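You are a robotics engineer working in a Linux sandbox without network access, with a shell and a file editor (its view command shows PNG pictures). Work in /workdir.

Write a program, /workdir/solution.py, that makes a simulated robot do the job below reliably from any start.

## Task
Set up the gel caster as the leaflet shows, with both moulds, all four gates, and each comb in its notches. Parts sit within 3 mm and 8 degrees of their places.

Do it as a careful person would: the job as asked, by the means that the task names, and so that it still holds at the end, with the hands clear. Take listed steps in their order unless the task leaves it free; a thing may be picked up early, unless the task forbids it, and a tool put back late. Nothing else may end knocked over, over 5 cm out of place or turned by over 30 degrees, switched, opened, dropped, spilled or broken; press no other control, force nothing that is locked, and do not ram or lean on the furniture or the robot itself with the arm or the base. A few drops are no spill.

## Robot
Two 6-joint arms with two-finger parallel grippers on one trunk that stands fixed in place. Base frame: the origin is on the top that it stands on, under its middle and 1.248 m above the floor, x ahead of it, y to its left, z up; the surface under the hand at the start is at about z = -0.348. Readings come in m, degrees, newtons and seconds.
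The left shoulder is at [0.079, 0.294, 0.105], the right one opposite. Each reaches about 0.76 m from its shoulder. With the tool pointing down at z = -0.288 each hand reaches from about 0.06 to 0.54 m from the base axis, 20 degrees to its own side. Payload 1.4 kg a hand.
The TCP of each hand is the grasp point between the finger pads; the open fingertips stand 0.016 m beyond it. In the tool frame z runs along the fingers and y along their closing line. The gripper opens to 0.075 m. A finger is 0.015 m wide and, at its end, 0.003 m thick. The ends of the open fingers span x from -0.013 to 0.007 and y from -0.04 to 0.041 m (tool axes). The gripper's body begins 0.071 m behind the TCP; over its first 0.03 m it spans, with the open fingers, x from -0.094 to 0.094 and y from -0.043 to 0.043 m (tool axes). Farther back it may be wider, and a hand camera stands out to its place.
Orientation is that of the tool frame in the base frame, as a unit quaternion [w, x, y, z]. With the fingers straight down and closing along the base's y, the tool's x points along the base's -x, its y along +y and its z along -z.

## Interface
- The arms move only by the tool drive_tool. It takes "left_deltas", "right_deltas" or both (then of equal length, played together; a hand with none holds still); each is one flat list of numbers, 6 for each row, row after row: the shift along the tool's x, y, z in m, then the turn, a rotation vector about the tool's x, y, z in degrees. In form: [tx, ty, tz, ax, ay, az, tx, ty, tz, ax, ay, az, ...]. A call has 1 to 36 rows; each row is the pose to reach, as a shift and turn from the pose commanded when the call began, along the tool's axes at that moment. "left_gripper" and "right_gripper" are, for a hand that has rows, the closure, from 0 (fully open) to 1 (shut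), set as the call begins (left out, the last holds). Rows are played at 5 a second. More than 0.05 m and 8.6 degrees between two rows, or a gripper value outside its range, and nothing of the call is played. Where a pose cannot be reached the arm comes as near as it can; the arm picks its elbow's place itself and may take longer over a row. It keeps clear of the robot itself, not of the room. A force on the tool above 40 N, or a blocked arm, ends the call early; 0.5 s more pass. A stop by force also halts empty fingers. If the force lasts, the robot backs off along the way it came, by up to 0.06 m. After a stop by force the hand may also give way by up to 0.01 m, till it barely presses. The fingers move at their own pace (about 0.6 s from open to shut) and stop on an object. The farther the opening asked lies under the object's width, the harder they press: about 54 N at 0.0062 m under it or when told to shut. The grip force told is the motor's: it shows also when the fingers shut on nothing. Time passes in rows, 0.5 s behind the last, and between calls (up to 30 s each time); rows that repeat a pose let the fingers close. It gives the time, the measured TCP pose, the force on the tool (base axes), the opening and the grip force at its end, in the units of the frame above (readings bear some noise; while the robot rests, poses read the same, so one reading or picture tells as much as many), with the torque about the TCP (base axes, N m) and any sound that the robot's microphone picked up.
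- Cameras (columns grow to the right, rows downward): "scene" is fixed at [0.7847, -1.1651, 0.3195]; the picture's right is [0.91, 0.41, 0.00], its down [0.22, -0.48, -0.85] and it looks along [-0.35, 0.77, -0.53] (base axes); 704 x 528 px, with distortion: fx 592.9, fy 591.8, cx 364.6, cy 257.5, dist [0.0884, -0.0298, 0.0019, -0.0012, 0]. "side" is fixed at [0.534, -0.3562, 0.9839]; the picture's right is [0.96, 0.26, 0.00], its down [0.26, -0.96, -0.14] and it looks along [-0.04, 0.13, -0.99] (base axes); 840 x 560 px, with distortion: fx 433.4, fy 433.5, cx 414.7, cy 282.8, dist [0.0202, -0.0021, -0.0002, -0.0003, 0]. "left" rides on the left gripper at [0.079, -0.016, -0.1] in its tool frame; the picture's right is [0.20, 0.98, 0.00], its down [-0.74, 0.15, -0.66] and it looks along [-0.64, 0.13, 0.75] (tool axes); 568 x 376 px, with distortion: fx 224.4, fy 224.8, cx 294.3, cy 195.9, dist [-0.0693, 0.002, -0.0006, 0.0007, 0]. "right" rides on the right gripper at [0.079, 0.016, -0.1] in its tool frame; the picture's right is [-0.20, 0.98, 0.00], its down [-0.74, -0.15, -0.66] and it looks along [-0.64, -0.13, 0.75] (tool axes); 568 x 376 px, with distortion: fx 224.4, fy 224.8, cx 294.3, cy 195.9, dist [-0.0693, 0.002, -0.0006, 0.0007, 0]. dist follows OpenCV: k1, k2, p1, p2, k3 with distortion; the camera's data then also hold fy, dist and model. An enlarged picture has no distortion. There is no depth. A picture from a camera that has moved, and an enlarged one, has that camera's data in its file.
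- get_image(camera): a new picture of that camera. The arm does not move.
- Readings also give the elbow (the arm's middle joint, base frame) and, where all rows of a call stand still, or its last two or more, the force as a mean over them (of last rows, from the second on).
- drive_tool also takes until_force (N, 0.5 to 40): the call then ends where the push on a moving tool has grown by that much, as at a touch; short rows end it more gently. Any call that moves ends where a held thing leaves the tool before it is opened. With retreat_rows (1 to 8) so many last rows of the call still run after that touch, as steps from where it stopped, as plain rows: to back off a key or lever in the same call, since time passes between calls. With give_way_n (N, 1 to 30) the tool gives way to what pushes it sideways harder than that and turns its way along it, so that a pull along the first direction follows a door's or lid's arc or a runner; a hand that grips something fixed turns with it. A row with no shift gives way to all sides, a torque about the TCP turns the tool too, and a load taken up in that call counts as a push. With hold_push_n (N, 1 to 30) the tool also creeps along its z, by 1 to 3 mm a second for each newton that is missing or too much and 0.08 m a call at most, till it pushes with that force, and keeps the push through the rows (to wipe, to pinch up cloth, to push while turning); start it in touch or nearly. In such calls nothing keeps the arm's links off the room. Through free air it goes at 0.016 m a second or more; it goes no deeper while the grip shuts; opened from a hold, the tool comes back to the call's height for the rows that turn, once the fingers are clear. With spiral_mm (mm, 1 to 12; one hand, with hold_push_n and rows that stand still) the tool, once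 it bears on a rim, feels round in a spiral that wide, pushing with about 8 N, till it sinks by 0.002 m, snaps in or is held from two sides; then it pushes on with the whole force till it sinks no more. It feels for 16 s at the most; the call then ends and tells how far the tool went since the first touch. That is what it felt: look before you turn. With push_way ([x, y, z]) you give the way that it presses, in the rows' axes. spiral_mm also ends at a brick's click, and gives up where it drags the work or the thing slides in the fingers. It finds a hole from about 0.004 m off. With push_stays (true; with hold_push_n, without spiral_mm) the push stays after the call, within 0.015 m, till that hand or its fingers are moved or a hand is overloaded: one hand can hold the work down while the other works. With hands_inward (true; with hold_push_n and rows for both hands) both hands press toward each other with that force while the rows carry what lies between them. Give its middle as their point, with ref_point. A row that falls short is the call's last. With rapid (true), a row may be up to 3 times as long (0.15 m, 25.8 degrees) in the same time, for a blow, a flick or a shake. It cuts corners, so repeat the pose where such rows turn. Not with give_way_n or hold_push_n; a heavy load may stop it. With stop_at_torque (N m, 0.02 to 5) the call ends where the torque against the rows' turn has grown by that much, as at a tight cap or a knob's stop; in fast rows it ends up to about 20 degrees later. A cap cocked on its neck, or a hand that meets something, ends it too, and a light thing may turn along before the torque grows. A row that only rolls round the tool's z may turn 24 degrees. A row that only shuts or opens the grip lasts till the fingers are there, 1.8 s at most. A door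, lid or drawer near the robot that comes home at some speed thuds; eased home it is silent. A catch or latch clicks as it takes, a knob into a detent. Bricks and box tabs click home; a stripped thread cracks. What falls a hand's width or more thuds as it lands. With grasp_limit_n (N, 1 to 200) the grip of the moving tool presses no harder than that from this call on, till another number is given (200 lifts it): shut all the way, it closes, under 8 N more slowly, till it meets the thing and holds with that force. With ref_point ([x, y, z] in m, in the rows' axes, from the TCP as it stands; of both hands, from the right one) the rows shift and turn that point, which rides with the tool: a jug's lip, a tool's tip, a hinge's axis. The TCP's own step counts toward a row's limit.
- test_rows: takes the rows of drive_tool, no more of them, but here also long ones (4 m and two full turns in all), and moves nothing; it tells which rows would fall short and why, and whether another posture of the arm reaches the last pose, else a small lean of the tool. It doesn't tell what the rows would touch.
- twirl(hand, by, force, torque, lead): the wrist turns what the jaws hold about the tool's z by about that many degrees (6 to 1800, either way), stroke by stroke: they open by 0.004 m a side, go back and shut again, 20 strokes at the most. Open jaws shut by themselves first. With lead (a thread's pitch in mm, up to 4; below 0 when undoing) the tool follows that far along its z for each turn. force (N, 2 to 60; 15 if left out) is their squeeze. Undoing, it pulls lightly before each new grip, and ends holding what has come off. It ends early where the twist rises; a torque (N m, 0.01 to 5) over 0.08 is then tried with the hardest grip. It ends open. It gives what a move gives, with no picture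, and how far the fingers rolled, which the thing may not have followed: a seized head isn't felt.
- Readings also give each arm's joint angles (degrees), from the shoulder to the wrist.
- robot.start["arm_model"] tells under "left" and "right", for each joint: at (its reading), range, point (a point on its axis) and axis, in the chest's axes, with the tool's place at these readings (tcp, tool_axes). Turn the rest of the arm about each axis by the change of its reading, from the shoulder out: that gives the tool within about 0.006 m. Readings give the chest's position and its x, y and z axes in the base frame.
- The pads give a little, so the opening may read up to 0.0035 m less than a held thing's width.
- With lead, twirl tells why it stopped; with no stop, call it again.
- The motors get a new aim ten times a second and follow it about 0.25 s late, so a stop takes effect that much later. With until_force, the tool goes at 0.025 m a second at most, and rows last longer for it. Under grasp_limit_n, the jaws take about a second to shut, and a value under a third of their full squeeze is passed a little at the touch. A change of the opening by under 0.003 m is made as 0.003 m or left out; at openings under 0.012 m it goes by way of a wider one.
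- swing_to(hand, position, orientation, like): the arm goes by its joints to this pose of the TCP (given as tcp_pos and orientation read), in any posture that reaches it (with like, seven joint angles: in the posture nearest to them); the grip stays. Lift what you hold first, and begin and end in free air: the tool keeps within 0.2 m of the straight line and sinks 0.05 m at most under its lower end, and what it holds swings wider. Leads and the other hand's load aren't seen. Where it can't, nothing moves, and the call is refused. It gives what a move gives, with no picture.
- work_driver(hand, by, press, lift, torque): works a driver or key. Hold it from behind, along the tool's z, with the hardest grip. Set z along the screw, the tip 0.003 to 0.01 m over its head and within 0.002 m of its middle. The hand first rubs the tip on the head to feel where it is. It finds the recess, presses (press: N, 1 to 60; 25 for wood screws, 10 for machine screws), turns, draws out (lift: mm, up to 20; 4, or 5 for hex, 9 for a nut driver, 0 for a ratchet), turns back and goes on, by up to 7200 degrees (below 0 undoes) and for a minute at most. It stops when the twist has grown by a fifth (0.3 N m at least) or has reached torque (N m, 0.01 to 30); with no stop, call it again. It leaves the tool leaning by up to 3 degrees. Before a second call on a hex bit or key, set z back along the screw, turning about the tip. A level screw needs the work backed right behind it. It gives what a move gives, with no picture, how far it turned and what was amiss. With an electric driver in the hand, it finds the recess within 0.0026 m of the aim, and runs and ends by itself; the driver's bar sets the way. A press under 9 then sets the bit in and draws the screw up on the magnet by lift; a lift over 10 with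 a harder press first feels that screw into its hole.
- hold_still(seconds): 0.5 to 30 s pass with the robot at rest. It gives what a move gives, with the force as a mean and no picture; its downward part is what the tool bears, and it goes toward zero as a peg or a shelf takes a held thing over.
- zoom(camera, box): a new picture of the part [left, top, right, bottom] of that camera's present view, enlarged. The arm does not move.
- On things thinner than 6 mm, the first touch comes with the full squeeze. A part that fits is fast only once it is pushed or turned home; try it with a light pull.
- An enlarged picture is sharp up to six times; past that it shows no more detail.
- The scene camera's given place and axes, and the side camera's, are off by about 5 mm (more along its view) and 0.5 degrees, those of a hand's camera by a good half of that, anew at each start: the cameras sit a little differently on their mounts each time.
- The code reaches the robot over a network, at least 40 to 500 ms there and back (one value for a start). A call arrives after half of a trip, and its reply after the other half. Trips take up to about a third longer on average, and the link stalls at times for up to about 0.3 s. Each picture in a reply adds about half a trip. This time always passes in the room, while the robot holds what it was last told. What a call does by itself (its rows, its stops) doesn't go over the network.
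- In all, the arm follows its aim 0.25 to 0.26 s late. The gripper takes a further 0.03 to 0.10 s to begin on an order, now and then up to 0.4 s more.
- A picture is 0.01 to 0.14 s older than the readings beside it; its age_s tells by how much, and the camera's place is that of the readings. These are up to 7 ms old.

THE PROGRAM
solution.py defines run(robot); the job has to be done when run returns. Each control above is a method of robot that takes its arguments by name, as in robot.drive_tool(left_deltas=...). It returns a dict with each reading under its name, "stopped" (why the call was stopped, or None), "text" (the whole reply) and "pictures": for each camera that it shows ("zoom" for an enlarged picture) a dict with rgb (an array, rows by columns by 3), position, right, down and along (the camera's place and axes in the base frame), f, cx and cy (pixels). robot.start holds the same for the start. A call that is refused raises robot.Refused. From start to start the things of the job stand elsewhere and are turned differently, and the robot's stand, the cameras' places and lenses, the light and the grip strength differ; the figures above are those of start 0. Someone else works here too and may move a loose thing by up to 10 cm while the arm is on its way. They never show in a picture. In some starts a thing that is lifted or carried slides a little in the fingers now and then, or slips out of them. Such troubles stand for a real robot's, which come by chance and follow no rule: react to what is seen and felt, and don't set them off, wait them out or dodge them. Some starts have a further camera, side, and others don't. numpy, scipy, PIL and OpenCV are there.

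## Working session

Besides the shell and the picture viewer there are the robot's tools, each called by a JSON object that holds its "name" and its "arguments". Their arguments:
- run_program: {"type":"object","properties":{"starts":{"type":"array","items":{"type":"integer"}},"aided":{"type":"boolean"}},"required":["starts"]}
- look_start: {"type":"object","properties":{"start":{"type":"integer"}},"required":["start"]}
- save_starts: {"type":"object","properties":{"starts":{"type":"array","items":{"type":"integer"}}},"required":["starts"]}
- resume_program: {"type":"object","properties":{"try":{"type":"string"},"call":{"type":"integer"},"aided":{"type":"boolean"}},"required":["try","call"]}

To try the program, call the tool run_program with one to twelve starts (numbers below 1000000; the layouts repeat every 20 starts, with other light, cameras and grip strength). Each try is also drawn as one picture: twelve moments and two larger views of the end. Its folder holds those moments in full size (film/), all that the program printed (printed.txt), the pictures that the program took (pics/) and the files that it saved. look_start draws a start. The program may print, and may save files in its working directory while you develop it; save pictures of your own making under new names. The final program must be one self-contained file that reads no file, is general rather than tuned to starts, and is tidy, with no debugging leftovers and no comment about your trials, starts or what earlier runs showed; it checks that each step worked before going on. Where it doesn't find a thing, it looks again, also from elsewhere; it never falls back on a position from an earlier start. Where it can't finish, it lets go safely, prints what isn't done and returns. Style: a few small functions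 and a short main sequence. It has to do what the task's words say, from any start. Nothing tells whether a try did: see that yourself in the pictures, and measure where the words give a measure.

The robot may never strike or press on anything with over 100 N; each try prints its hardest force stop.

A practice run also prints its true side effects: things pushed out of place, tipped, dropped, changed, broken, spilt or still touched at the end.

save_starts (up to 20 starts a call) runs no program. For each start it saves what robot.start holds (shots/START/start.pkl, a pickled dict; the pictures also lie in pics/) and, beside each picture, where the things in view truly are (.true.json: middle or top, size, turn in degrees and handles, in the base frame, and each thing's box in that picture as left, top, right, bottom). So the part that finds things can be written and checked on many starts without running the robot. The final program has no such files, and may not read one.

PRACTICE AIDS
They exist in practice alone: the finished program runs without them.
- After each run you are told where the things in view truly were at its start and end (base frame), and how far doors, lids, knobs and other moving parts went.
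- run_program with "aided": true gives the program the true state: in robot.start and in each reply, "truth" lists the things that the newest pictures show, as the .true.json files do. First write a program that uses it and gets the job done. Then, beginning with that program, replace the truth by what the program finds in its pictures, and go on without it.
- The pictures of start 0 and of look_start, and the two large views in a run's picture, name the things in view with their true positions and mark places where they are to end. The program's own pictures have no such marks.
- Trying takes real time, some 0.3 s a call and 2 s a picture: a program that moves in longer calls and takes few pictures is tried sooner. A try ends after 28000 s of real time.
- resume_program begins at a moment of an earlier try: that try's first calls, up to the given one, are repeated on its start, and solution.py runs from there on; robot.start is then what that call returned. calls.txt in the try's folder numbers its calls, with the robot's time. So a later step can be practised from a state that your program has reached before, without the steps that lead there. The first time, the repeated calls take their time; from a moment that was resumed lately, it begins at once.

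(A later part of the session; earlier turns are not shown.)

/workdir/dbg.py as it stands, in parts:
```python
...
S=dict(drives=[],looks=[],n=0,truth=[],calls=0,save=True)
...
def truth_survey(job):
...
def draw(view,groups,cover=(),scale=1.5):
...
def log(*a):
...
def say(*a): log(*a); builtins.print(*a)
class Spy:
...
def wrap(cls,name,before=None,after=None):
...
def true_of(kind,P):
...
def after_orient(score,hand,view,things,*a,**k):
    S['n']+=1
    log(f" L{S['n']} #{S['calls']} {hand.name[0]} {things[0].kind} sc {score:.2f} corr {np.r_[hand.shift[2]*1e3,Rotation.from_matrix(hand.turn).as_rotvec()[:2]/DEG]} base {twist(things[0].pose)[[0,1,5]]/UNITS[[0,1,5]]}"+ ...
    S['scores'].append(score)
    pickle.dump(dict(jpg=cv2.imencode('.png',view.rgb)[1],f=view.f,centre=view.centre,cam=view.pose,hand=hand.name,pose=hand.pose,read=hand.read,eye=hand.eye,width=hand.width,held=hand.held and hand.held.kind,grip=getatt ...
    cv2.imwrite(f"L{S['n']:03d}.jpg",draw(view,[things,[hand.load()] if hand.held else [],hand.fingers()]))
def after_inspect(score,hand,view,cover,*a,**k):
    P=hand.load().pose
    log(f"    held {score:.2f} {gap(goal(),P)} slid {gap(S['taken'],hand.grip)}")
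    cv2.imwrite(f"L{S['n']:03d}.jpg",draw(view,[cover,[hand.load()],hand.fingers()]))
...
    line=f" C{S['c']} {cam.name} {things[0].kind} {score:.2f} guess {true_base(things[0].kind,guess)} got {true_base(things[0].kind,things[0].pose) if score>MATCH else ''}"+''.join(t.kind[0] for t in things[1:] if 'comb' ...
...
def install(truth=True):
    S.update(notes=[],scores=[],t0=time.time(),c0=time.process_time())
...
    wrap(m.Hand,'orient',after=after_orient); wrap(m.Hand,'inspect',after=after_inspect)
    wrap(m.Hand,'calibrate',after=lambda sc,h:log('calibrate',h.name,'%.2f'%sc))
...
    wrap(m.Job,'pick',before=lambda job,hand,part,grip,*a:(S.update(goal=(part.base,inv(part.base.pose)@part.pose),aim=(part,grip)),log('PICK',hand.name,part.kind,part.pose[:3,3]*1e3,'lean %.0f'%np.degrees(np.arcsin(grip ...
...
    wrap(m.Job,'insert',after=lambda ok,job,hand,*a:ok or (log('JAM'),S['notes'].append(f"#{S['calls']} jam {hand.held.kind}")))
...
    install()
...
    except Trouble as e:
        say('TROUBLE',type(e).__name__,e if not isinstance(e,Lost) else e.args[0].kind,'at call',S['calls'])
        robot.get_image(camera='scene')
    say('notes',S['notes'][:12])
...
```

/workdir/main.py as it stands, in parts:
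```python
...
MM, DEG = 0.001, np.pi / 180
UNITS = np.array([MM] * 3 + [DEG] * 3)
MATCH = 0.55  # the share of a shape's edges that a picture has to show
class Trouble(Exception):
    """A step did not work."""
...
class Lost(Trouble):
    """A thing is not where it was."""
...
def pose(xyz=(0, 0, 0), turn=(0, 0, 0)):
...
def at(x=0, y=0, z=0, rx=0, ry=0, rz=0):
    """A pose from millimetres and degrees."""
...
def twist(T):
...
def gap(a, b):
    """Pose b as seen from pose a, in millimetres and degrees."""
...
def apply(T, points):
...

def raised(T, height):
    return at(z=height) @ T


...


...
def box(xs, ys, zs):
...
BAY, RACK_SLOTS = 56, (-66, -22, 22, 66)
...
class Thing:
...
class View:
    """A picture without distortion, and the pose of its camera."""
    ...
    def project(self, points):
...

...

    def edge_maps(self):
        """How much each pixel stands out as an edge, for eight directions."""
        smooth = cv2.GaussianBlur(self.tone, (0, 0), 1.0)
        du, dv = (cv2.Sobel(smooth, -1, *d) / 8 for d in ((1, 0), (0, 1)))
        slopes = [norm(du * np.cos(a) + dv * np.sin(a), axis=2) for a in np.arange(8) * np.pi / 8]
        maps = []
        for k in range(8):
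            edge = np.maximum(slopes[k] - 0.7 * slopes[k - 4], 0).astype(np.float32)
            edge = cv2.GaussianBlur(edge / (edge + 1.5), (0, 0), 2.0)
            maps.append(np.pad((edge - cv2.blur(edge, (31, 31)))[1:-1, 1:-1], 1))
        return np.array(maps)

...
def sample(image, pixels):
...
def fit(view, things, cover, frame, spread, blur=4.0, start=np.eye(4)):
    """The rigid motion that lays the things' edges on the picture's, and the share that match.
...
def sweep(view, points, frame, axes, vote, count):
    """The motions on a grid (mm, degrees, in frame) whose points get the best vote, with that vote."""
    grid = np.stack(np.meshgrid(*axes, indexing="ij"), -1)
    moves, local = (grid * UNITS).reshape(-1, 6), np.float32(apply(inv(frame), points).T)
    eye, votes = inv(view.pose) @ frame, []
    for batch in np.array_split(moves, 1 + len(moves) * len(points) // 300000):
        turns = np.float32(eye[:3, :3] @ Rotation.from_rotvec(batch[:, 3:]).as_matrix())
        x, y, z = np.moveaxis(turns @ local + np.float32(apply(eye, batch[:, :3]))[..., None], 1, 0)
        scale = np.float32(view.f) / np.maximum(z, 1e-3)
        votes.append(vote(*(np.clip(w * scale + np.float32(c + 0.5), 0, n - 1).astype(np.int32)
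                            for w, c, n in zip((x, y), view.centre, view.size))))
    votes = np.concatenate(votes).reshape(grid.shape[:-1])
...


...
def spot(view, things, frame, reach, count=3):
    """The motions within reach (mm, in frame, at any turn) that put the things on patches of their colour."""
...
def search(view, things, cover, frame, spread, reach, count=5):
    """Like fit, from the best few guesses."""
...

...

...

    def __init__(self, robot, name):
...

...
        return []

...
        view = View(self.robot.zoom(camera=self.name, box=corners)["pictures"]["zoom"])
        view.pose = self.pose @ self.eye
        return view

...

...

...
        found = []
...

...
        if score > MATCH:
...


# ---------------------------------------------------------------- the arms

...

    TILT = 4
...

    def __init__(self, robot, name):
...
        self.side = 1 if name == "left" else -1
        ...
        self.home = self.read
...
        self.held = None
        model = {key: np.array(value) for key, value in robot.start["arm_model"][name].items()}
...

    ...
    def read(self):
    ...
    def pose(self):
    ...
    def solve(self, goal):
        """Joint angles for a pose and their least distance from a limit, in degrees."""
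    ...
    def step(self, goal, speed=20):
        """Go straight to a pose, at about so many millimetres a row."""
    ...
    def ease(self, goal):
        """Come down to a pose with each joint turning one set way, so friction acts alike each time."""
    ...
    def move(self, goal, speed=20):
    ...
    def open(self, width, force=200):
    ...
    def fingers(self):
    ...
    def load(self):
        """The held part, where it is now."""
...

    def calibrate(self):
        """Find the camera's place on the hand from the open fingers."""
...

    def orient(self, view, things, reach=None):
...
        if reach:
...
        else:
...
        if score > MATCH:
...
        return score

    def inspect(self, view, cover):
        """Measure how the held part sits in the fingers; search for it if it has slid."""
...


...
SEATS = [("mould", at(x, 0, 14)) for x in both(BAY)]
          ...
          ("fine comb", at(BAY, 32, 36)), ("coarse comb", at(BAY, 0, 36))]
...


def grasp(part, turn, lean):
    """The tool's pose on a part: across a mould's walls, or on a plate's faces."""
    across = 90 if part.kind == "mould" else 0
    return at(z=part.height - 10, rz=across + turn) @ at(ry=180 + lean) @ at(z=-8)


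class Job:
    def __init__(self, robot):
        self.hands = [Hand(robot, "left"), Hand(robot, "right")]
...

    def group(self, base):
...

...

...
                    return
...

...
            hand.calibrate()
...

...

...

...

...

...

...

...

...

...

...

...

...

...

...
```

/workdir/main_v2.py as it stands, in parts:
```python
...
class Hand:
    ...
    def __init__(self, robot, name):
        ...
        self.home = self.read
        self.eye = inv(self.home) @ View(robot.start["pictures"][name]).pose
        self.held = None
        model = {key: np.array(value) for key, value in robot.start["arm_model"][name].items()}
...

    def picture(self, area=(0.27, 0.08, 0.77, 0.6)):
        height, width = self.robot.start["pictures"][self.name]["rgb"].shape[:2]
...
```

```bash
cd /workdir && python3 - <<'EOF'
s=open('main.py').read()
def rep(a,b):
    global s
    assert s.count(a)==1,(s.count(a),a)
    s=s.replace(a,b)
def cut(a,b,new):
    global s
    i=s.index(a); j=s.index(b,i) if b else len(s)
    s=s[:i]+new+s[j:]

rep('''    votes = np.concatenate(votes)
    peaks = np.flatnonzero(votes == maximum_filter(votes.reshape(grid.shape[:-1]), 5).ravel())
    return [(frame @ pose(*np.split(moves[n], 2)) @ inv(frame), votes[n])
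            for n in peaks[np.argsort(-votes[peaks])[:count]]]
''','''    votes = np.concatenate(votes).reshape(grid.shape[:-1])
    best = votes.max(-1)
    peaks = sorted(map(tuple, np.argwhere(best == maximum_filter(best, 5))), key=lambda n: -best[n])
    return [(frame @ at(*grid[n][votes[n].argmax()]) @ inv(frame), best[n]) for n in peaks[:count]]
''')
rep('''def raised(T, height):
    return at(z=height) @ T
''','''def raised(T, height):
    return at(z=height) @ T


def shift(things, motion):
    for thing in things:
        thing.pose = motion @ thing.pose
''')
rep('''    def edge_maps(self):''','''    def is_red(self, comb):
        points = apply(comb.pose, np.array(box(range(-24, 25, 4), (0,), (20, 23, 26))) * MM)
        red, green, _ = sample(np.float32(self.rgb), self.project(points)[None])[0].T + 8
        return np.percentile(red / green, 70) > 1.4

    def edge_maps(self):''')
rep('''# ---------------------------------------------------------------- the arms

class Hand:
    """One arm. Its pose is the reading, corrected by what its camera last saw."""

    SLACK = np.array([0.4, 0.8, 0.8, 1.4, 1.2, 1.2]) * DEG

    def __init__(self, robot, name):
        self.robot, self.name, self.reply = robot, name, robot.start
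''','''class Camera:
    """A fixed camera. Things are given as a base followed by what sits in it."""

    TILT = 0.3  # degrees by which it may lean unnoticed

    def __init__(self, robot, name):
        self.robot, self.name, self.lens = robot, name, View(robot.start["pictures"][name])
        self.pose, self.eye = self.lens.pose, np.eye(4)

    def cover(self):
        return []

    def picture(self, area):
        corners = np.round(np.tile(self.lens.size, 2) * area).astype(int).tolist()
        view = View(self.robot.zoom(camera=self.name, box=corners)["pictures"]["zoom"])
        view.pose = self.pose @ self.eye
        return view

    def close_up(self, point):
        """A picture round a point, at about 1.4 pixels a millimetre."""
        x, y, z = apply(inv(self.pose @ self.eye), point)
        half = np.clip(self.lens.f * MM / z / 1.4, 1 / 6, 1) / 2
        centre = np.clip((self.lens.f * np.array([x, y]) / z + self.lens.centre) / self.lens.size, half, 1 - half)
        return self.picture(np.r_[centre - half, centre + half])

    def settle(self, view, things, motion, level):
        """Share out a fitted motion: tilt and height are the camera's error, the rest is where the things are."""
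        pivot, upright = pose(self.pose[:3, 3]), Rotation.align_vectors([[0, 0, 1]], [motion[:3, 2]])[0]
        error = pivot @ pose(turn=upright.as_rotvec()) @ inv(pivot)
        if level is not None:
            error = raised(error, level - (error @ motion @ things[0].pose)[2, 3] / MM)
        shift([self, view], error)
        shift(things, error @ motion)

    def sightings(self, things, level):
        """Likely poses of a base in front of the robot, each with its weight; views from above count more."""
        view, middle = self.picture((0, 0, 1, 1)), at(370, 0, -200 if level is None else level)
        shift(things, middle @ inv(things[0].pose))
        found = []
        for motion, vote in spot(view, things, middle, (220, 400, 300) if level is None else (250, 550, 0), 4):
            ray = (view.pose - motion @ middle)[:3, 3]
            found.append((vote * ray[2] / norm(ray), self, motion @ middle))
        return found

    def confirm(self, things, guess, level):
        """Check a likely pose of a base by its edges, either way round, and take it if they match."""
        view, frame, fits = self.close_up(guess[:3, 3]), pose(guess[:3, 3]), []
        for turn in (0, 180):
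            shift(things, guess @ at(rz=turn) @ inv(things[0].pose))
            motion, score = search(view, things, self.cover(), frame, (30, 30, 30, self.TILT, self.TILT, 8),
                                   (55, 55, 70 if level is None else 0, 0, 0, 10))
            fits.append((score, motion, things[0].pose))
        score, motion, start = max(fits, key=lambda found: found[0])
        if score > MATCH:
            shift(things, start @ inv(things[0].pose))
            self.settle(view, things, motion, level)
            for comb in (t for t in things if t.kind.endswith("comb")):
                comb.kind = "fine comb" if view.is_red(comb) else "coarse comb"
        return score


# ---------------------------------------------------------------- the arms

class Hand(Camera):
    """One arm with its camera. Its pose is the reading, corrected by what the camera last saw."""

    TILT = 4
    SLACK = np.array([0.4, 0.8, 0.8, 1.4, 1.2, 1.2]) * DEG  # the play that friction gives each joint

    def __init__(self, robot, name):
        self.robot, self.name, self.lens, self.reply = robot, name, View(robot.start["pictures"][name]), robot.start
''')
rep('''        self.eye = inv(self.home) @ View(robot.start["pictures"][name]).pose
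''','''        self.eye = inv(self.home) @ self.lens.pose
''')
cut('    def picture(self, area=(0.27','    def calibrate(','''    def cover(self):
        return self.fingers() + ([self.load()] if self.held else [])

''')
cut('    def orient(','    def inspect(','''    def orient(self, view, things, reach=None):
        """Place a base with what sits in it and the hand relative to each other; tell how well they match."""
        if reach:
            motion, score = search(view, things, self.cover(), pose(things[0].pose[:3, 3]), [15] * 3 + [4] * 3, reach)
        else:
            motion, score = fit(view, things, self.cover(), pose(self.pose[:3, 3]), [2] * 3 + [0.7] * 3)
        if score > MATCH:
            self.settle(view, things, motion, things[0].pose[2, 3] / MM)
        return score

''')
cut('class Job:',None,'''class Job:
    def __init__(self, robot):
        self.hands = [Hand(robot, "left"), Hand(robot, "right")]
        self.cameras = self.hands + [Camera(robot, name) for name in ("side", "scene") if name in robot.start["pictures"]]
        self.caster, self.level, self.things, self.seated = None, None, [], {}

    def group(self, base):
        return [base] + [t for t in self.things if t.base is base and t is not base]

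    def lookouts(self):
        """Cameras to search with: all as they stand, then the hands' from other places."""
        yield self.cameras
        for lean, hand in itertools.product((10, -10), self.hands):
            other = self.hands[hand is self.hands[0]]
            self.travel(other, at(320, other.side * 220, 170, ry=180 + lean))
            self.travel(hand, at(320, hand.side * 40, 170, ry=180 + lean))
            yield self.hands

    def find(self, things):
        """Search the robot's reach for a base with what sits in it."""
        base = things[0]
        twins = [t for t in self.things if t.kind == base.kind and t is not base]
        for cameras in self.lookouts():
            sightings = [s for camera in cameras for s in camera.sightings(things, self.level)
                         if all(norm(gap(t.pose, s[2])[:3]) > 70 for t in twins)]
            for _, camera, guess in sorted(sightings, key=lambda s: -s[0])[:4]:
                if camera.confirm(things, guess, self.level) > MATCH:
                    return
        raise Trouble(f"the {base.kind} is nowhere to be seen")

    def survey(self):
        """Find the caster, and on its level the moulds and the two racks."""
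        for hand in self.hands:
            hand.calibrate()
        for kind, parts, foot in KIT:
            things = [Thing(kind, at())] + [Thing(part, at(0, y, foot)) for part, y in zip(parts, RACK_SLOTS)]
            for thing in things:
                thing.base = things[0]
            self.find(things)
            self.things += things
            self.caster = self.things[0]
            self.level = self.caster.pose[2, 3] / MM

    def plan(self, part, seat):
        """The hand, grasp and turn of the seat that leave the joints room with the least lean."""
        options = []
        for hand, turn, flip in itertools.product(self.hands, (0, 180), (0, 180)):
            goal = self.caster.pose @ seat @ at(rz=flip)
            if abs(gap(part.pose, goal)[5]) > 120:
                continue
            way = norm(part.pose[:2, 3] - goal[:2, 3]) + norm(part.pose[:2, 3] - hand.pivots[0, :2])
            for lean in range(-5, -40, -5):
                grip = grasp(part, turn, lean)
                room = min(hand.solve(raised(T @ grip, lift))[1] for T in (part.pose, goal) for lift in (-12, 60))
                options.append((max(0, 14 - room) * 5 - lean + 10 * way, hand, grip, seat @ at(rz=flip)))
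                if room > 14:
                    break
        return min(options, key=lambda option: option[0])

    def free_seats(self, stage):
        return [n for n, (kind, _) in enumerate(SEATS) if stage in kind and n not in self.seated]

    def choose(self, stage):
        """Share out the parts of a stage among its free seats; the hardest move comes first."""
        seats = self.free_seats(stage)
        parts = [t for t in self.things if t.kind in {SEATS[n][0] for n in seats} and t not in self.seated.values()]
        plans = [[(*self.plan(part, SEATS[n][1]), part, n) if part.kind == SEATS[n][0] else (1e4,)
                  for part in parts] for n in seats]
        pairs = zip(*linear_sum_assignment([[plan[0] ** 2 for plan in row] for row in plans]))
        cost, *best = max((plans[i][j] for i, j in pairs), key=lambda plan: plan[0])
        if cost > 110:
            raise Trouble(f"no hand reaches a {stage} and its place")
        return best

    def travel(self, hand, goal):
        """Go up, across over all the things, and down to a pose. Long climbs keep well off the robot's stand."""
        floor = -1000 if self.level is None else self.level + (115 if hand.held else 95)
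        start, end = (raised(T, max(0, floor - T[2, 3] / MM)) for T in (hand.pose, goal))
        low, high = sorted((start, end), key=lambda T: T[2, 3])
        if norm(gap(hand.pose, start)) > 5:
            hand.move(start, 15)
        if (high - low)[2, 3] > 100 * MM and low[0, 3] < 300 * MM:
            hand.move(at(320 - low[0, 3] / MM) @ low, 25)
        hand.move(end, 25)
        if norm(gap(end, goal)) > 10:
            hand.step(goal, 15)

    def park(self, hand):
        """Wait high over this hand's end of the kit."""
        goal = at(320, self.caster.pose[1, 3] / MM + hand.side * 320, max(self.level + 150, 100), ry=180)
        if norm(gap(hand.pose, goal)[:3]) > 60:
            self.travel(hand, goal)

    def look(self, hand, base, reach=None):
        """Place the hand by a base and what sits in it, and the held part in the hand."""
        view, things = hand.picture((0.27, 0.08, 0.77, 0.6)), self.group(base)
        score = hand.orient(view, things, reach)
        if score < MATCH:
            score = hand.orient(view, things, (50, 50, 24, 0, 0, 8) if reach else (15, 15, 6, 0, 0, 3))
        if score < MATCH:
            raise Lost(base)
        if hand.held:
            hand.inspect(view, things)
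        return view

    def measure(self, hand, view, part):
        """Fit one part that stands in a base; tell how well it matches."""
        cover = [t for t in self.group(part.base) if t is not part] + hand.fingers()
        motion, score = fit(view, [part], cover, part.pose, (1.5, 0.5, 0.5, 2, 0.7, 1))
        part.pose = motion @ part.pose
        return score

    def pick(self, hand, part, grip):
        mould = part.kind == "mould"
        hand.open(75 if mould else 24)
        self.travel(hand, raised(part.pose @ grip, 55))
        view = self.look(hand, part.base, WIDE)
        if "comb" in part.kind and view.is_red(part) != (part.kind == "fine comb"):
            raise Lost(part.base)
        for _ in range(4):
            hand.ease(raised(part.pose @ grip, 26))
            self.look(hand, part.base)
            if (abs(gap(raised(part.pose @ grip, 26), hand.pose)) < (4, 2.5, 4, 2, 2, 2)).all():
                break
        for attempt in range(4):
            hand.ease(part.pose @ grip) if attempt else hand.step(part.pose @ grip, 6)
            view = self.look(hand, part.base)
            if part.base is not part:
                self.measure(hand, view, part)
            miss = gap(part.pose @ grip, hand.pose)
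            if (abs(miss) < (3, 3 if mould else 1.5, 2.5, 1.5, 2, 1.5)).all():
                break
        hand.open(0, 20 if mould else 35)
        if abs(hand.width - part.thickness) > 3:
            hand.open(75 if mould else 24)
            raise Lost(part.base)
        x, _, z, _, ry, _ = gap(part.pose @ grip, hand.pose)
        hand.held, hand.match, part.base = part, 1.0, None
        hand.grip = hand.taken = inv(grip @ at(x, 0, z, 0, ry, 0))
        hand.step(raised(hand.pose, 30), 8)

    def miss(self, hand, seat, lift=0):
        """From the held part to a height over its seat."""
        return gap(hand.load().pose, raised(self.caster.pose @ seat, lift))

    def insert(self, hand, seat):
        """Line the held part up over its seat and lower it in; tell whether it went home."""
        for _ in range(6):
            hand.ease(raised(self.caster.pose @ seat, 28.5) @ inv(hand.grip))
            self.look(hand, self.caster)
            if (abs(self.miss(hand, seat, 28.5)) < (1, 1, 2.5, 1.5, 2, 1)).all():
                break
        for lift in (20.5, 13, 5.5, -2.5):
            grip, share = hand.grip, self.miss(hand, seat, lift) * (0.6, 0.6, 1, 0.5, 0.3, 0.5)
            hand.step(hand.load().pose @ at(*share) @ inv(grip), 3)
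            self.look(hand, self.caster)
            if self.miss(hand, seat, lift)[2] < -4 or abs(gap(grip, hand.grip)[4]) > 4:
                return False
        return True

    def place(self, hand, seat):
        part = hand.held
        self.travel(hand, raised(self.caster.pose @ seat, 50) @ inv(hand.grip))
        self.look(hand, self.caster, WIDE)
        for _ in range(5):
            if self.insert(hand, seat):
                break
            hand.step(raised(hand.pose, self.miss(hand, seat, 36)[2]), 6)
            self.look(hand, self.caster)
        else:
            raise Trouble(f"the {part.kind} does not go in")
        hand.held, part.base, part.pose = None, self.caster, self.caster.pose @ seat
        hand.open(75 if part.kind == "mould" else 22)
        hand.step(raised(hand.pose, 32), 8)
        score = self.measure(hand, self.look(hand, self.caster), part)
        if score < MATCH or (abs(gap(self.caster.pose @ seat, part.pose)) > (2.6, 2, 2, 5, 4, 4)).any():
            raise Trouble(f"the {part.kind} is not in its seat")

    def find_again(self, hand, base):
        """Rise over where a base was, and search for it."""
        x, y, _ = base.pose[:3, 3] / MM
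        self.travel(hand, at(np.clip(x, 310, 400), y, self.level + 180, ry=188))
        self.find(self.group(base))

    def fill(self, stage):
        """Put in all the parts of one kind."""
        hand = self.hands[0]
        for _ in range(12):
            if not self.free_seats(stage):
                return
            try:
                if not hand.held:
                    hand, grip, seat, part, n = self.choose(stage)
                    self.park(self.hands[hand is self.hands[0]])
                    self.pick(hand, part, grip)
                self.place(hand, seat)
                self.seated[n] = part
            except Lost as lost:
                self.find_again(hand, *lost.args)
        raise Trouble(f"the {stage}s keep going astray")


def run(robot):
    job = Job(robot)
    job.survey()
    for stage in ("mould", "gate", "comb"):
        job.fill(stage)
    for hand in job.hands:
        job.park(hand)
''')
rep('''

def grasp(part''','''KIT = [("caster", [], 0), ("mould", [], 0), ("mould", [], 0), ("gate rack", ["gate"] * 4, 11),
       ("comb rack", ["coarse comb", "fine comb"] * 2, 23)]
WIDE = (50, 50, 6, 0, 0, 8)


def grasp(part''')
open('main.py','w').write(s)

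d=open('dbg.py').read()
i=d.index('def install(')
d=d[:i]+'''def true_base(kind,P):
    if 'world' not in S: return ''
    ts=[t for t in S['world'].things if t.kind==kind]
    g=min((gap(t.pose,P) for t in ts),key=lambda g:norm(g[:3]))
    if kind!='caster': g[5]=(g[5]+90)%180-90
    return str(g[[0,1,2,5]].round().astype(int))
def after_confirm(score,cam,things,guess,level):
    S['c']=S.get('c',0)+1
    line=f" C{S['c']} {cam.name} {things[0].kind} {score:.2f} guess {true_base(things[0].kind,guess)} got {true_base(things[0].kind,things[0].pose) if score>MATCH else ''}"+''.join(t.kind[0] for t in things[1:] if 'comb' in t.kind)
    (say if S.get('loud') else log)(line)
    cv2.imwrite(f"C{S['c']:02d}.jpg",draw(S['view'],[things],cam.cover(),1))
def install(truth=True):
    S.update(notes=[],scores=[],t0=time.time(),c0=time.process_time())
    wrap(m.Camera,'picture',after=lambda v,*a:S.update(view=v))
    wrap(m.Camera,'confirm',after=after_confirm)
    wrap(m.Job,'find_again',before=lambda job,hand,base:(log('FIND',base.kind),S['notes'].append(f"#{S['calls']} find {base.kind}")))
    wrap(m.Hand,'orient',after=after_orient); wrap(m.Hand,'inspect',after=after_inspect)
    wrap(m.Hand,'calibrate',after=lambda sc,h:log('calibrate',h.name,'%.2f'%sc))
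    wrap(m.Job,'measure',after=lambda sc,job,hand,view,part,*a:log(f"    measure {sc:.2f} {gap(goal(),part.pose)}"))
    wrap(m.Job,'pick',before=lambda job,hand,part,grip,*a:(S.update(goal=(part.base,inv(part.base.pose)@part.pose),aim=(part,grip)),log('PICK',hand.name,part.kind,part.pose[:3,3]*1e3,'lean %.0f'%np.degrees(np.arcsin(grip[2,0])))))
    wrap(m.Job,'place',before=lambda job,hand,seat,*a:(S.update(goal=(job.caster,seat),taken=hand.taken,aim=None),log('PLACE',hand.name,seat[:3,3]*1e3)))
    wrap(m.Job,'insert',after=lambda ok,job,hand,*a:ok or (log('JAM'),S['notes'].append(f"#{S['calls']} jam {hand.held.kind}")))
def goal(): return S['goal'][0].pose@S['goal'][1]
def go(robot,main=None):
    install()
    if 'truth' in robot.start:
        class W: pass
        w=W(); w.robot=robot
        try: truth_survey(w); S['world']=w
        except Exception as e: print('no world',e)
    try: (main or m.run)(Spy(robot))
    except Trouble as e:
        say('TROUBLE',type(e).__name__,e if not isinstance(e,Lost) else e.args[0].kind,'at call',S['calls'])
        robot.get_image(camera='scene')
    say('notes',S['notes'][:12])
    if S['scores']: say('looks',S['n'],'min score %.2f median %.2f'%(min(S['scores']),np.median(S['scores'])),'real %.0f cpu %.0f'%(time.time()-S['t0'],time.process_time()-S['c0']))
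'''
d=d.replace("gap(S.get('goal',P),P)} slid {gap(S['taken'],hand.grip)}\"+true_of(hand.held.kind,P))","gap(goal(),P)} slid {gap(S['taken'],hand.grip)}\")")
d=d.replace("""corr {np.r_[hand.shift*1e3,Rotation.from_matrix(hand.turn).as_rotvec()/DEG]}")""","""corr {np.r_[hand.shift[2]*1e3,Rotation.from_matrix(hand.turn).as_rotvec()[:2]/DEG]} base {twist(things[0].pose)[[0,1,5]]/UNITS[[0,1,5]]}"+(f" hand {gap(S['aim'][0].pose@S['aim'][1],hand.pose)}" if S.get('aim') else ''))""")
open('dbg.py','w').write(d)
EOF
cat > solution.py <<'EOF'
import sys; sys.path.insert(0,'/workdir')
import dbg, main as m, numpy as np, cv2
def only(robot):
    dbg.S['loud']=True
    job=m.Job(robot)
    job.cameras=[c for c in job.cameras if c.name!='side']
    job.survey()
    cam=job.cameras[-1]
    v=cam.close_up((job.caster.pose@m.at(-560,0,90))[:3,3]); cv2.imwrite('leaf.png',v.rgb[:,:,::-1])
def run(robot): dbg.go(robot,only)
EOF
python3 -c "import dbg"
```

```text
(no output)
```

{"name": "run_program", "arguments": {"starts": [1,9], "aided": true}}

```text
start 1: the program ran to its end; ended at 33 s after 23 calls; force stops 0; side effects: none; picture: runs/015_start1/film.png
truly, at the start (base frame, m): gel mould middle [0.353, -0.155, -0.329], turned 90.0 degrees; casting gate middle [0.409, -0.28, -0.316], turned 90.0 degrees; coarse comb middle [0.409, 0.36, -0.315], turned 90.0 degrees; casting gate middle [0.365, -0.28, -0.316], turned 90.0 degrees; fine comb middle [0.365, 0.36, -0.315], turned 90.0 degrees; gel mould middle [0.353, 0.235, -0.329], turned 90.0 degrees; casting gate middle [0.321, -0.28, -0.316], turned 90.0 degrees; fine comb middle [0.277, 0.36, -0.315], turned 90.0 degrees; casting gate middle [0.277, -0.28, -0.316], turned 90.0 degrees; coarse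 comb middle [0.321, 0.36, -0.315], turned 90.0 degrees; foil cap middle [0.035, -0.225, -0.182], turned -85.0 degrees
truly, at the end (base frame, m): gel mould middle [0.353, -0.155, -0.329], turned 90.0 degrees; casting gate middle [0.409, -0.28, -0.316], turned 90.0 degrees; coarse comb middle [0.409, 0.36, -0.315], turned 90.0 degrees; casting gate middle [0.365, -0.28, -0.316], turned 90.0 degrees; fine comb middle [0.365, 0.36, -0.315], turned 90.0 degrees; gel mould middle [0.353, 0.235, -0.329], turned 90.0 degrees; casting gate middle [0.321, -0.28, -0.316], turned 90.0 degrees; fine comb middle [0.277, 0.36, -0.315], turned 90.0 degrees; casting gate middle [0.277, -0.28, -0.316], turned 90.0 degrees; coarse comb middle [0.321, 0.36, -0.315], turned 90.0 degrees; foil cap middle [0.035, -0.225, -0.182], turned -85.0 degrees
 C1 left caster 0.75 guess [  8  -5 -12 170] got [-1  5  1 -3]
 C2 left mould 0.70 guess [-3 17  1  0] got [46 21  1 -3]
 C3 left mould 0.75 guess [55 -7  1  0] got [-5  1  1 -3]
 C4 right gate rack 0.77 guess [26 -1  1  0] got [-1  3  1 -1]
 C5 right comb rack 0.79 guess [-6 -1  1  0] got [ 6 -3  1 -1]fcfc
notes []

start 9: the program ran to its end; ended at 34 s after 14 calls; force stops 0; side effects: none; picture: runs/015_start9/film.png
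truly, at the start (base frame, m): gel mould middle [0.297, 0.205, 0.019], turned -90.0 degrees; casting gate middle [0.241, 0.33, 0.032], turned -90.0 degrees; coarse comb middle [0.241, -0.31, 0.033], turned -90.0 degrees; casting gate middle [0.285, 0.33, 0.032], turned -90.0 degrees; fine comb middle [0.285, -0.31, 0.033], turned -90.0 degrees; gel mould middle [0.297, -0.185, 0.019], turned -90.0 degrees; casting gate middle [0.329, 0.33, 0.032], turned -90.0 degrees; fine comb middle [0.373, -0.31, 0.033], turned -90.0 degrees; casting gate middle [0.373, 0.33, 0.032], turned -90.0 degrees; coarse comb middle [0.329, -0.31, 0.033], turned -90.0 degrees; comb holder middle [0.307, -0.31, 0.02], turned -90.0 degrees; gate holder middle [0.307, 0.33, 0.014], turned -90.0 degrees; foil cap middle [0.615, 0.275, 0.166], turned 95.0 degrees; gel caster middle [0.288, 0.01, 0.023], turned -90.0 degrees; gel kit tray middle [0.307, 0.01, 0.006], turned -90.0 degrees; conical flask middle [0.615, 0.275, 0.088], turned 95.0 degrees
truly, at the end (base frame, m): gel mould middle [0.297, 0.205, 0.019], turned -90.0 degrees; casting gate middle [0.241, 0.33, 0.032], turned -90.0 degrees; coarse comb middle [0.241, -0.31, 0.033], turned -90.0 degrees; casting gate middle [0.285, 0.33, 0.032], turned -90.0 degrees; fine comb middle [0.285, -0.31, 0.033], turned -90.0 degrees; gel mould middle [0.297, -0.185, 0.019], turned -90.0 degrees; casting gate middle [0.329, 0.33, 0.032], turned -90.0 degrees; fine comb middle [0.373, -0.31, 0.033], turned -90.0 degrees; casting gate middle [0.373, 0.33, 0.032], turned -90.0 degrees; coarse comb middle [0.329, -0.31, 0.033], turned -90.0 degrees; gate holder middle [0.307, 0.33, 0.014], turned -90.0 degrees; comb holder middle [0.307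, -0.31, 0.02], turned -90.0 degrees; gel caster middle [0.288, 0.01, 0.023], turned -90.0 degrees; gel kit tray middle [0.307, 0.01, 0.006], turned -90.0 degrees; foil cap middle [0.615, 0.275, 0.166], turned 95.0 degrees; conical flask middle [0.615, 0.275, 0.088], turned 95.0 degrees
 C1 right caster 0.35 guess [ 346  237 -392  -90] got 
 C2 right caster 0.30 guess [ 378  157 -248  180] got 
 C3 right caster 0.36 guess [ 410  221 -360   90] got 
 C4 left caster 0.29 guess [  58   45 -136   90] got 
TROUBLE Trouble the right hand does not get where it should at call 13
notes ['#10 None right hand out of reach, approached as far as the arm can: row 3 (row 3: joint 4 at its end (1 is at the shoulder); shor', '#11 None right hand out of reach, approached as far as the arm can: row 1 (row 1: joint 4 at its end (1 is at the shoulder); shor', '#12 None right hand out of reach, approached as far as the arm can: row 1 (row 1: joint 4 at its end (1 is at the shoulder); shor', '#13 None right hand out of reach, approached as far as the arm can: row 1 (row 1: joint 4 at its end (1 is at the shoulder); shor']
```

```bash
cd /workdir && python3 mont.py v/a.png 3 1 1 runs/015_start1/C0[1-5].jpg runs/015_start1/leaf.png && cat > t17.py <<'EOF'
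import pickle
from main import *
class R: pass
r=R(); r.start=pickle.load(open('shots/9/start.pkl','rb')); h=Hand(r,'left')
for x in (260,290,320,380):
  for y in (40,220):
    print(x,y,' | '.join(f'z{z}: '+' '.join('%3.0f'%h.solve(at(x,y,z,ry=180+l))[1] for l in (10,0,-10,-20)) for z in (-160,120,150,180,220)))
EOF
python3 t17.py
```

```text
260 40 z-160:  56  63  55  48 | z120:   3  11  18  25 | z150:  -4   4  11  18 | z180: -12  -4   4  11 | z220: -25 -16  -7   0
260 220 z-160:  46  36  26  17 | z120:   7  14  21  28 | z150:  -0   7  14  21 | z180:  -7   0   8  15 | z220: -17  -9  -2   6
290 40 z-160:  52  63  60  52 | z120:   0   9  17  25 | z150:  -8   2  10  18 | z180: -16  -6   3  11 | z220: -90 -20  -9   1
290 220 z-160:  54  43  33  23 | z120:   5  14  22  30 | z150:  -1   7  15  24 | z180:  -8  -0   8  17 | z220: -19 -10  -1   8
320 40 z-160:  47  59  66  58 | z120:  -4   6  16  25 | z150: -13  -1   9  18 | z180: -25 -10   1  11 | z220: -90 -90 -12  -0
320 220 z-160:  59  51  40  30 | z120:   4  13  23  32 | z150:  -3   6  16  25 | z180: -11  -1   9  19 | z220: -21 -11  -1   9
380 40 z-160:  35  50  64  69 | z120: -90  -3  11  24 | z150: -90 -16   3  16 | z180: -90 -90  -8   8 | z220: -90 -90 -90  -7
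380 220 z-160:  49  64  55  44 | z120:  -3   9  21  33 | z150: -10   2  14  26 | z180: -19  -6   7  19 | z220: -90 -19  -4   9
```

View /workdir/v/a.png

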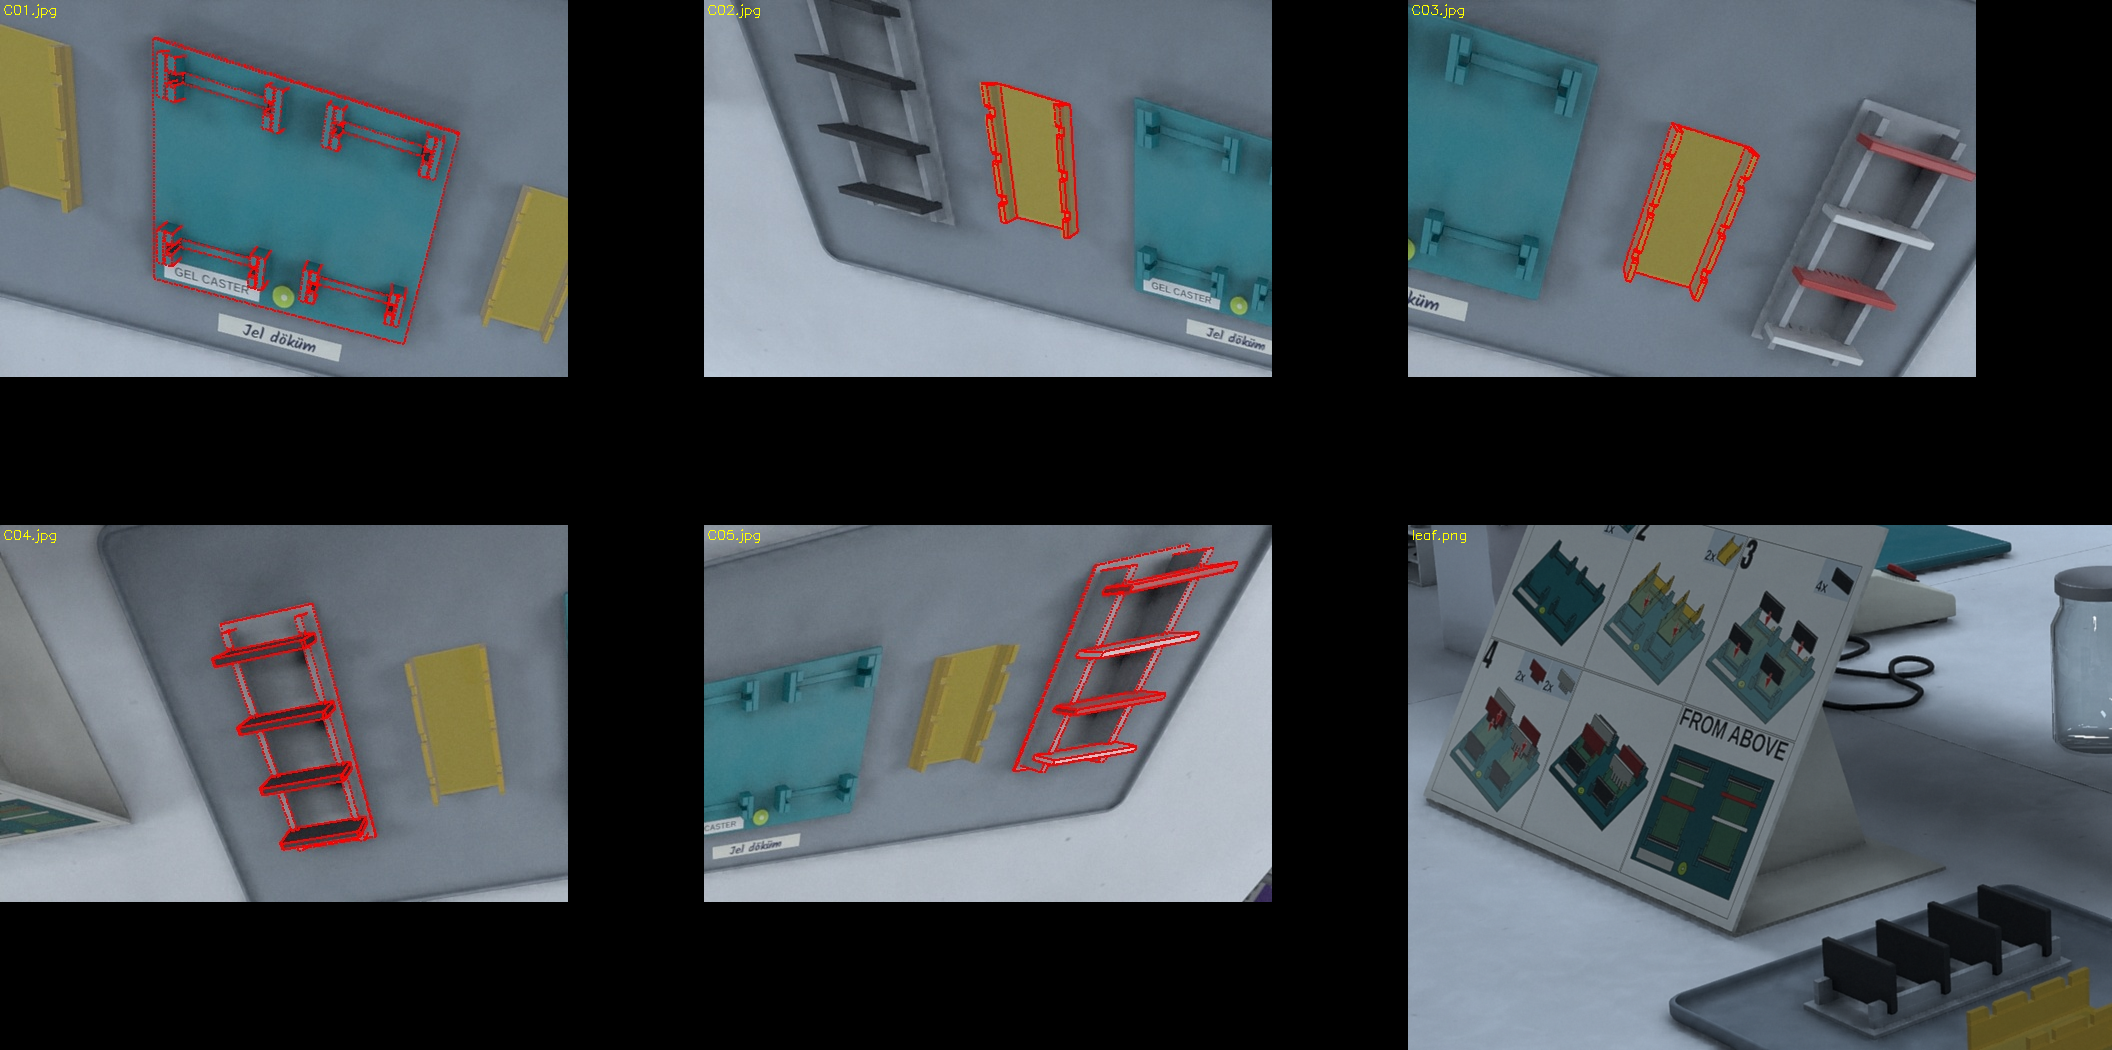

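```bash
cd /workdir && cat > ed.py <<'EOF'
class Ed:
    def __init__(s,f='main.py'): s.f=f; s.s=open(f).read()
    def rep(s,a,b):
        assert s.s.count(a)==1,(s.s.count(a),a); s.s=s.s.replace(a,b)
    def cut(s,a,b,new):
        i=s.s.index(a); j=s.s.index(b,i) if b else len(s.s); s.s=s.s[:i]+new+s.s[j:]
    def save(s): compile(s.s,s.f,'exec'); open(s.f,'w').write(s.s)
EOF
python3 - <<'EOF'
from ed import Ed
e=Ed()
e.rep('''    TILT = 0.3  # degrees by which it may lean unnoticed
''','''    tilt = 0.3  # degrees by which it may lean unnoticed
''')
e.rep("(30, 30, 30, self.TILT, self.TILT, 8)","(30, 30, 30, self.tilt, self.tilt, 8)")
e.rep("    TILT = 4\n","    tilt = 4\n")
e.rep('''        shift(things, error @ motion)
''','''        shift(things, error @ motion)
        self.tilt = min(self.tilt, 0.7)
''')
e.rep('''        for lean, hand in itertools.product((10, -10), self.hands):''','''        for x, hand in itertools.product((280, 340), self.hands):''')
e.rep("at(320, other.side * 220, 170, ry=180 + lean)","at(x, other.side * 220, 130, ry=175)")
e.rep("at(320, hand.side * 40, 170, ry=180 + lean)","at(x, hand.side * 40, 130, ry=175)")
e.rep("at(np.clip(x, 310, 400), y, self.level + 180, ry=188)","at(np.clip(x, 310, 340), y, min(self.level + 180, 130), ry=175)")
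e.cut('KIT = [','WIDE =','''KIT = [("caster", [], 0), ("gate rack", ["gate"] * 4, 11), ("comb rack", ["coarse comb", "fine comb"] * 2, 23),
       ("mould", [], 0), ("mould", [], 0)]
''')
e.rep("vote * ray[2] / norm(ray)","vote * (ray[2] / norm(ray)) ** 1.5")
e.rep("ray = (view.pose - motion @ middle)[:3, 3]","ray = abs(view.pose - motion @ middle)[:3, 3]")
e.save()
EOF
```

```text
(no output)
```

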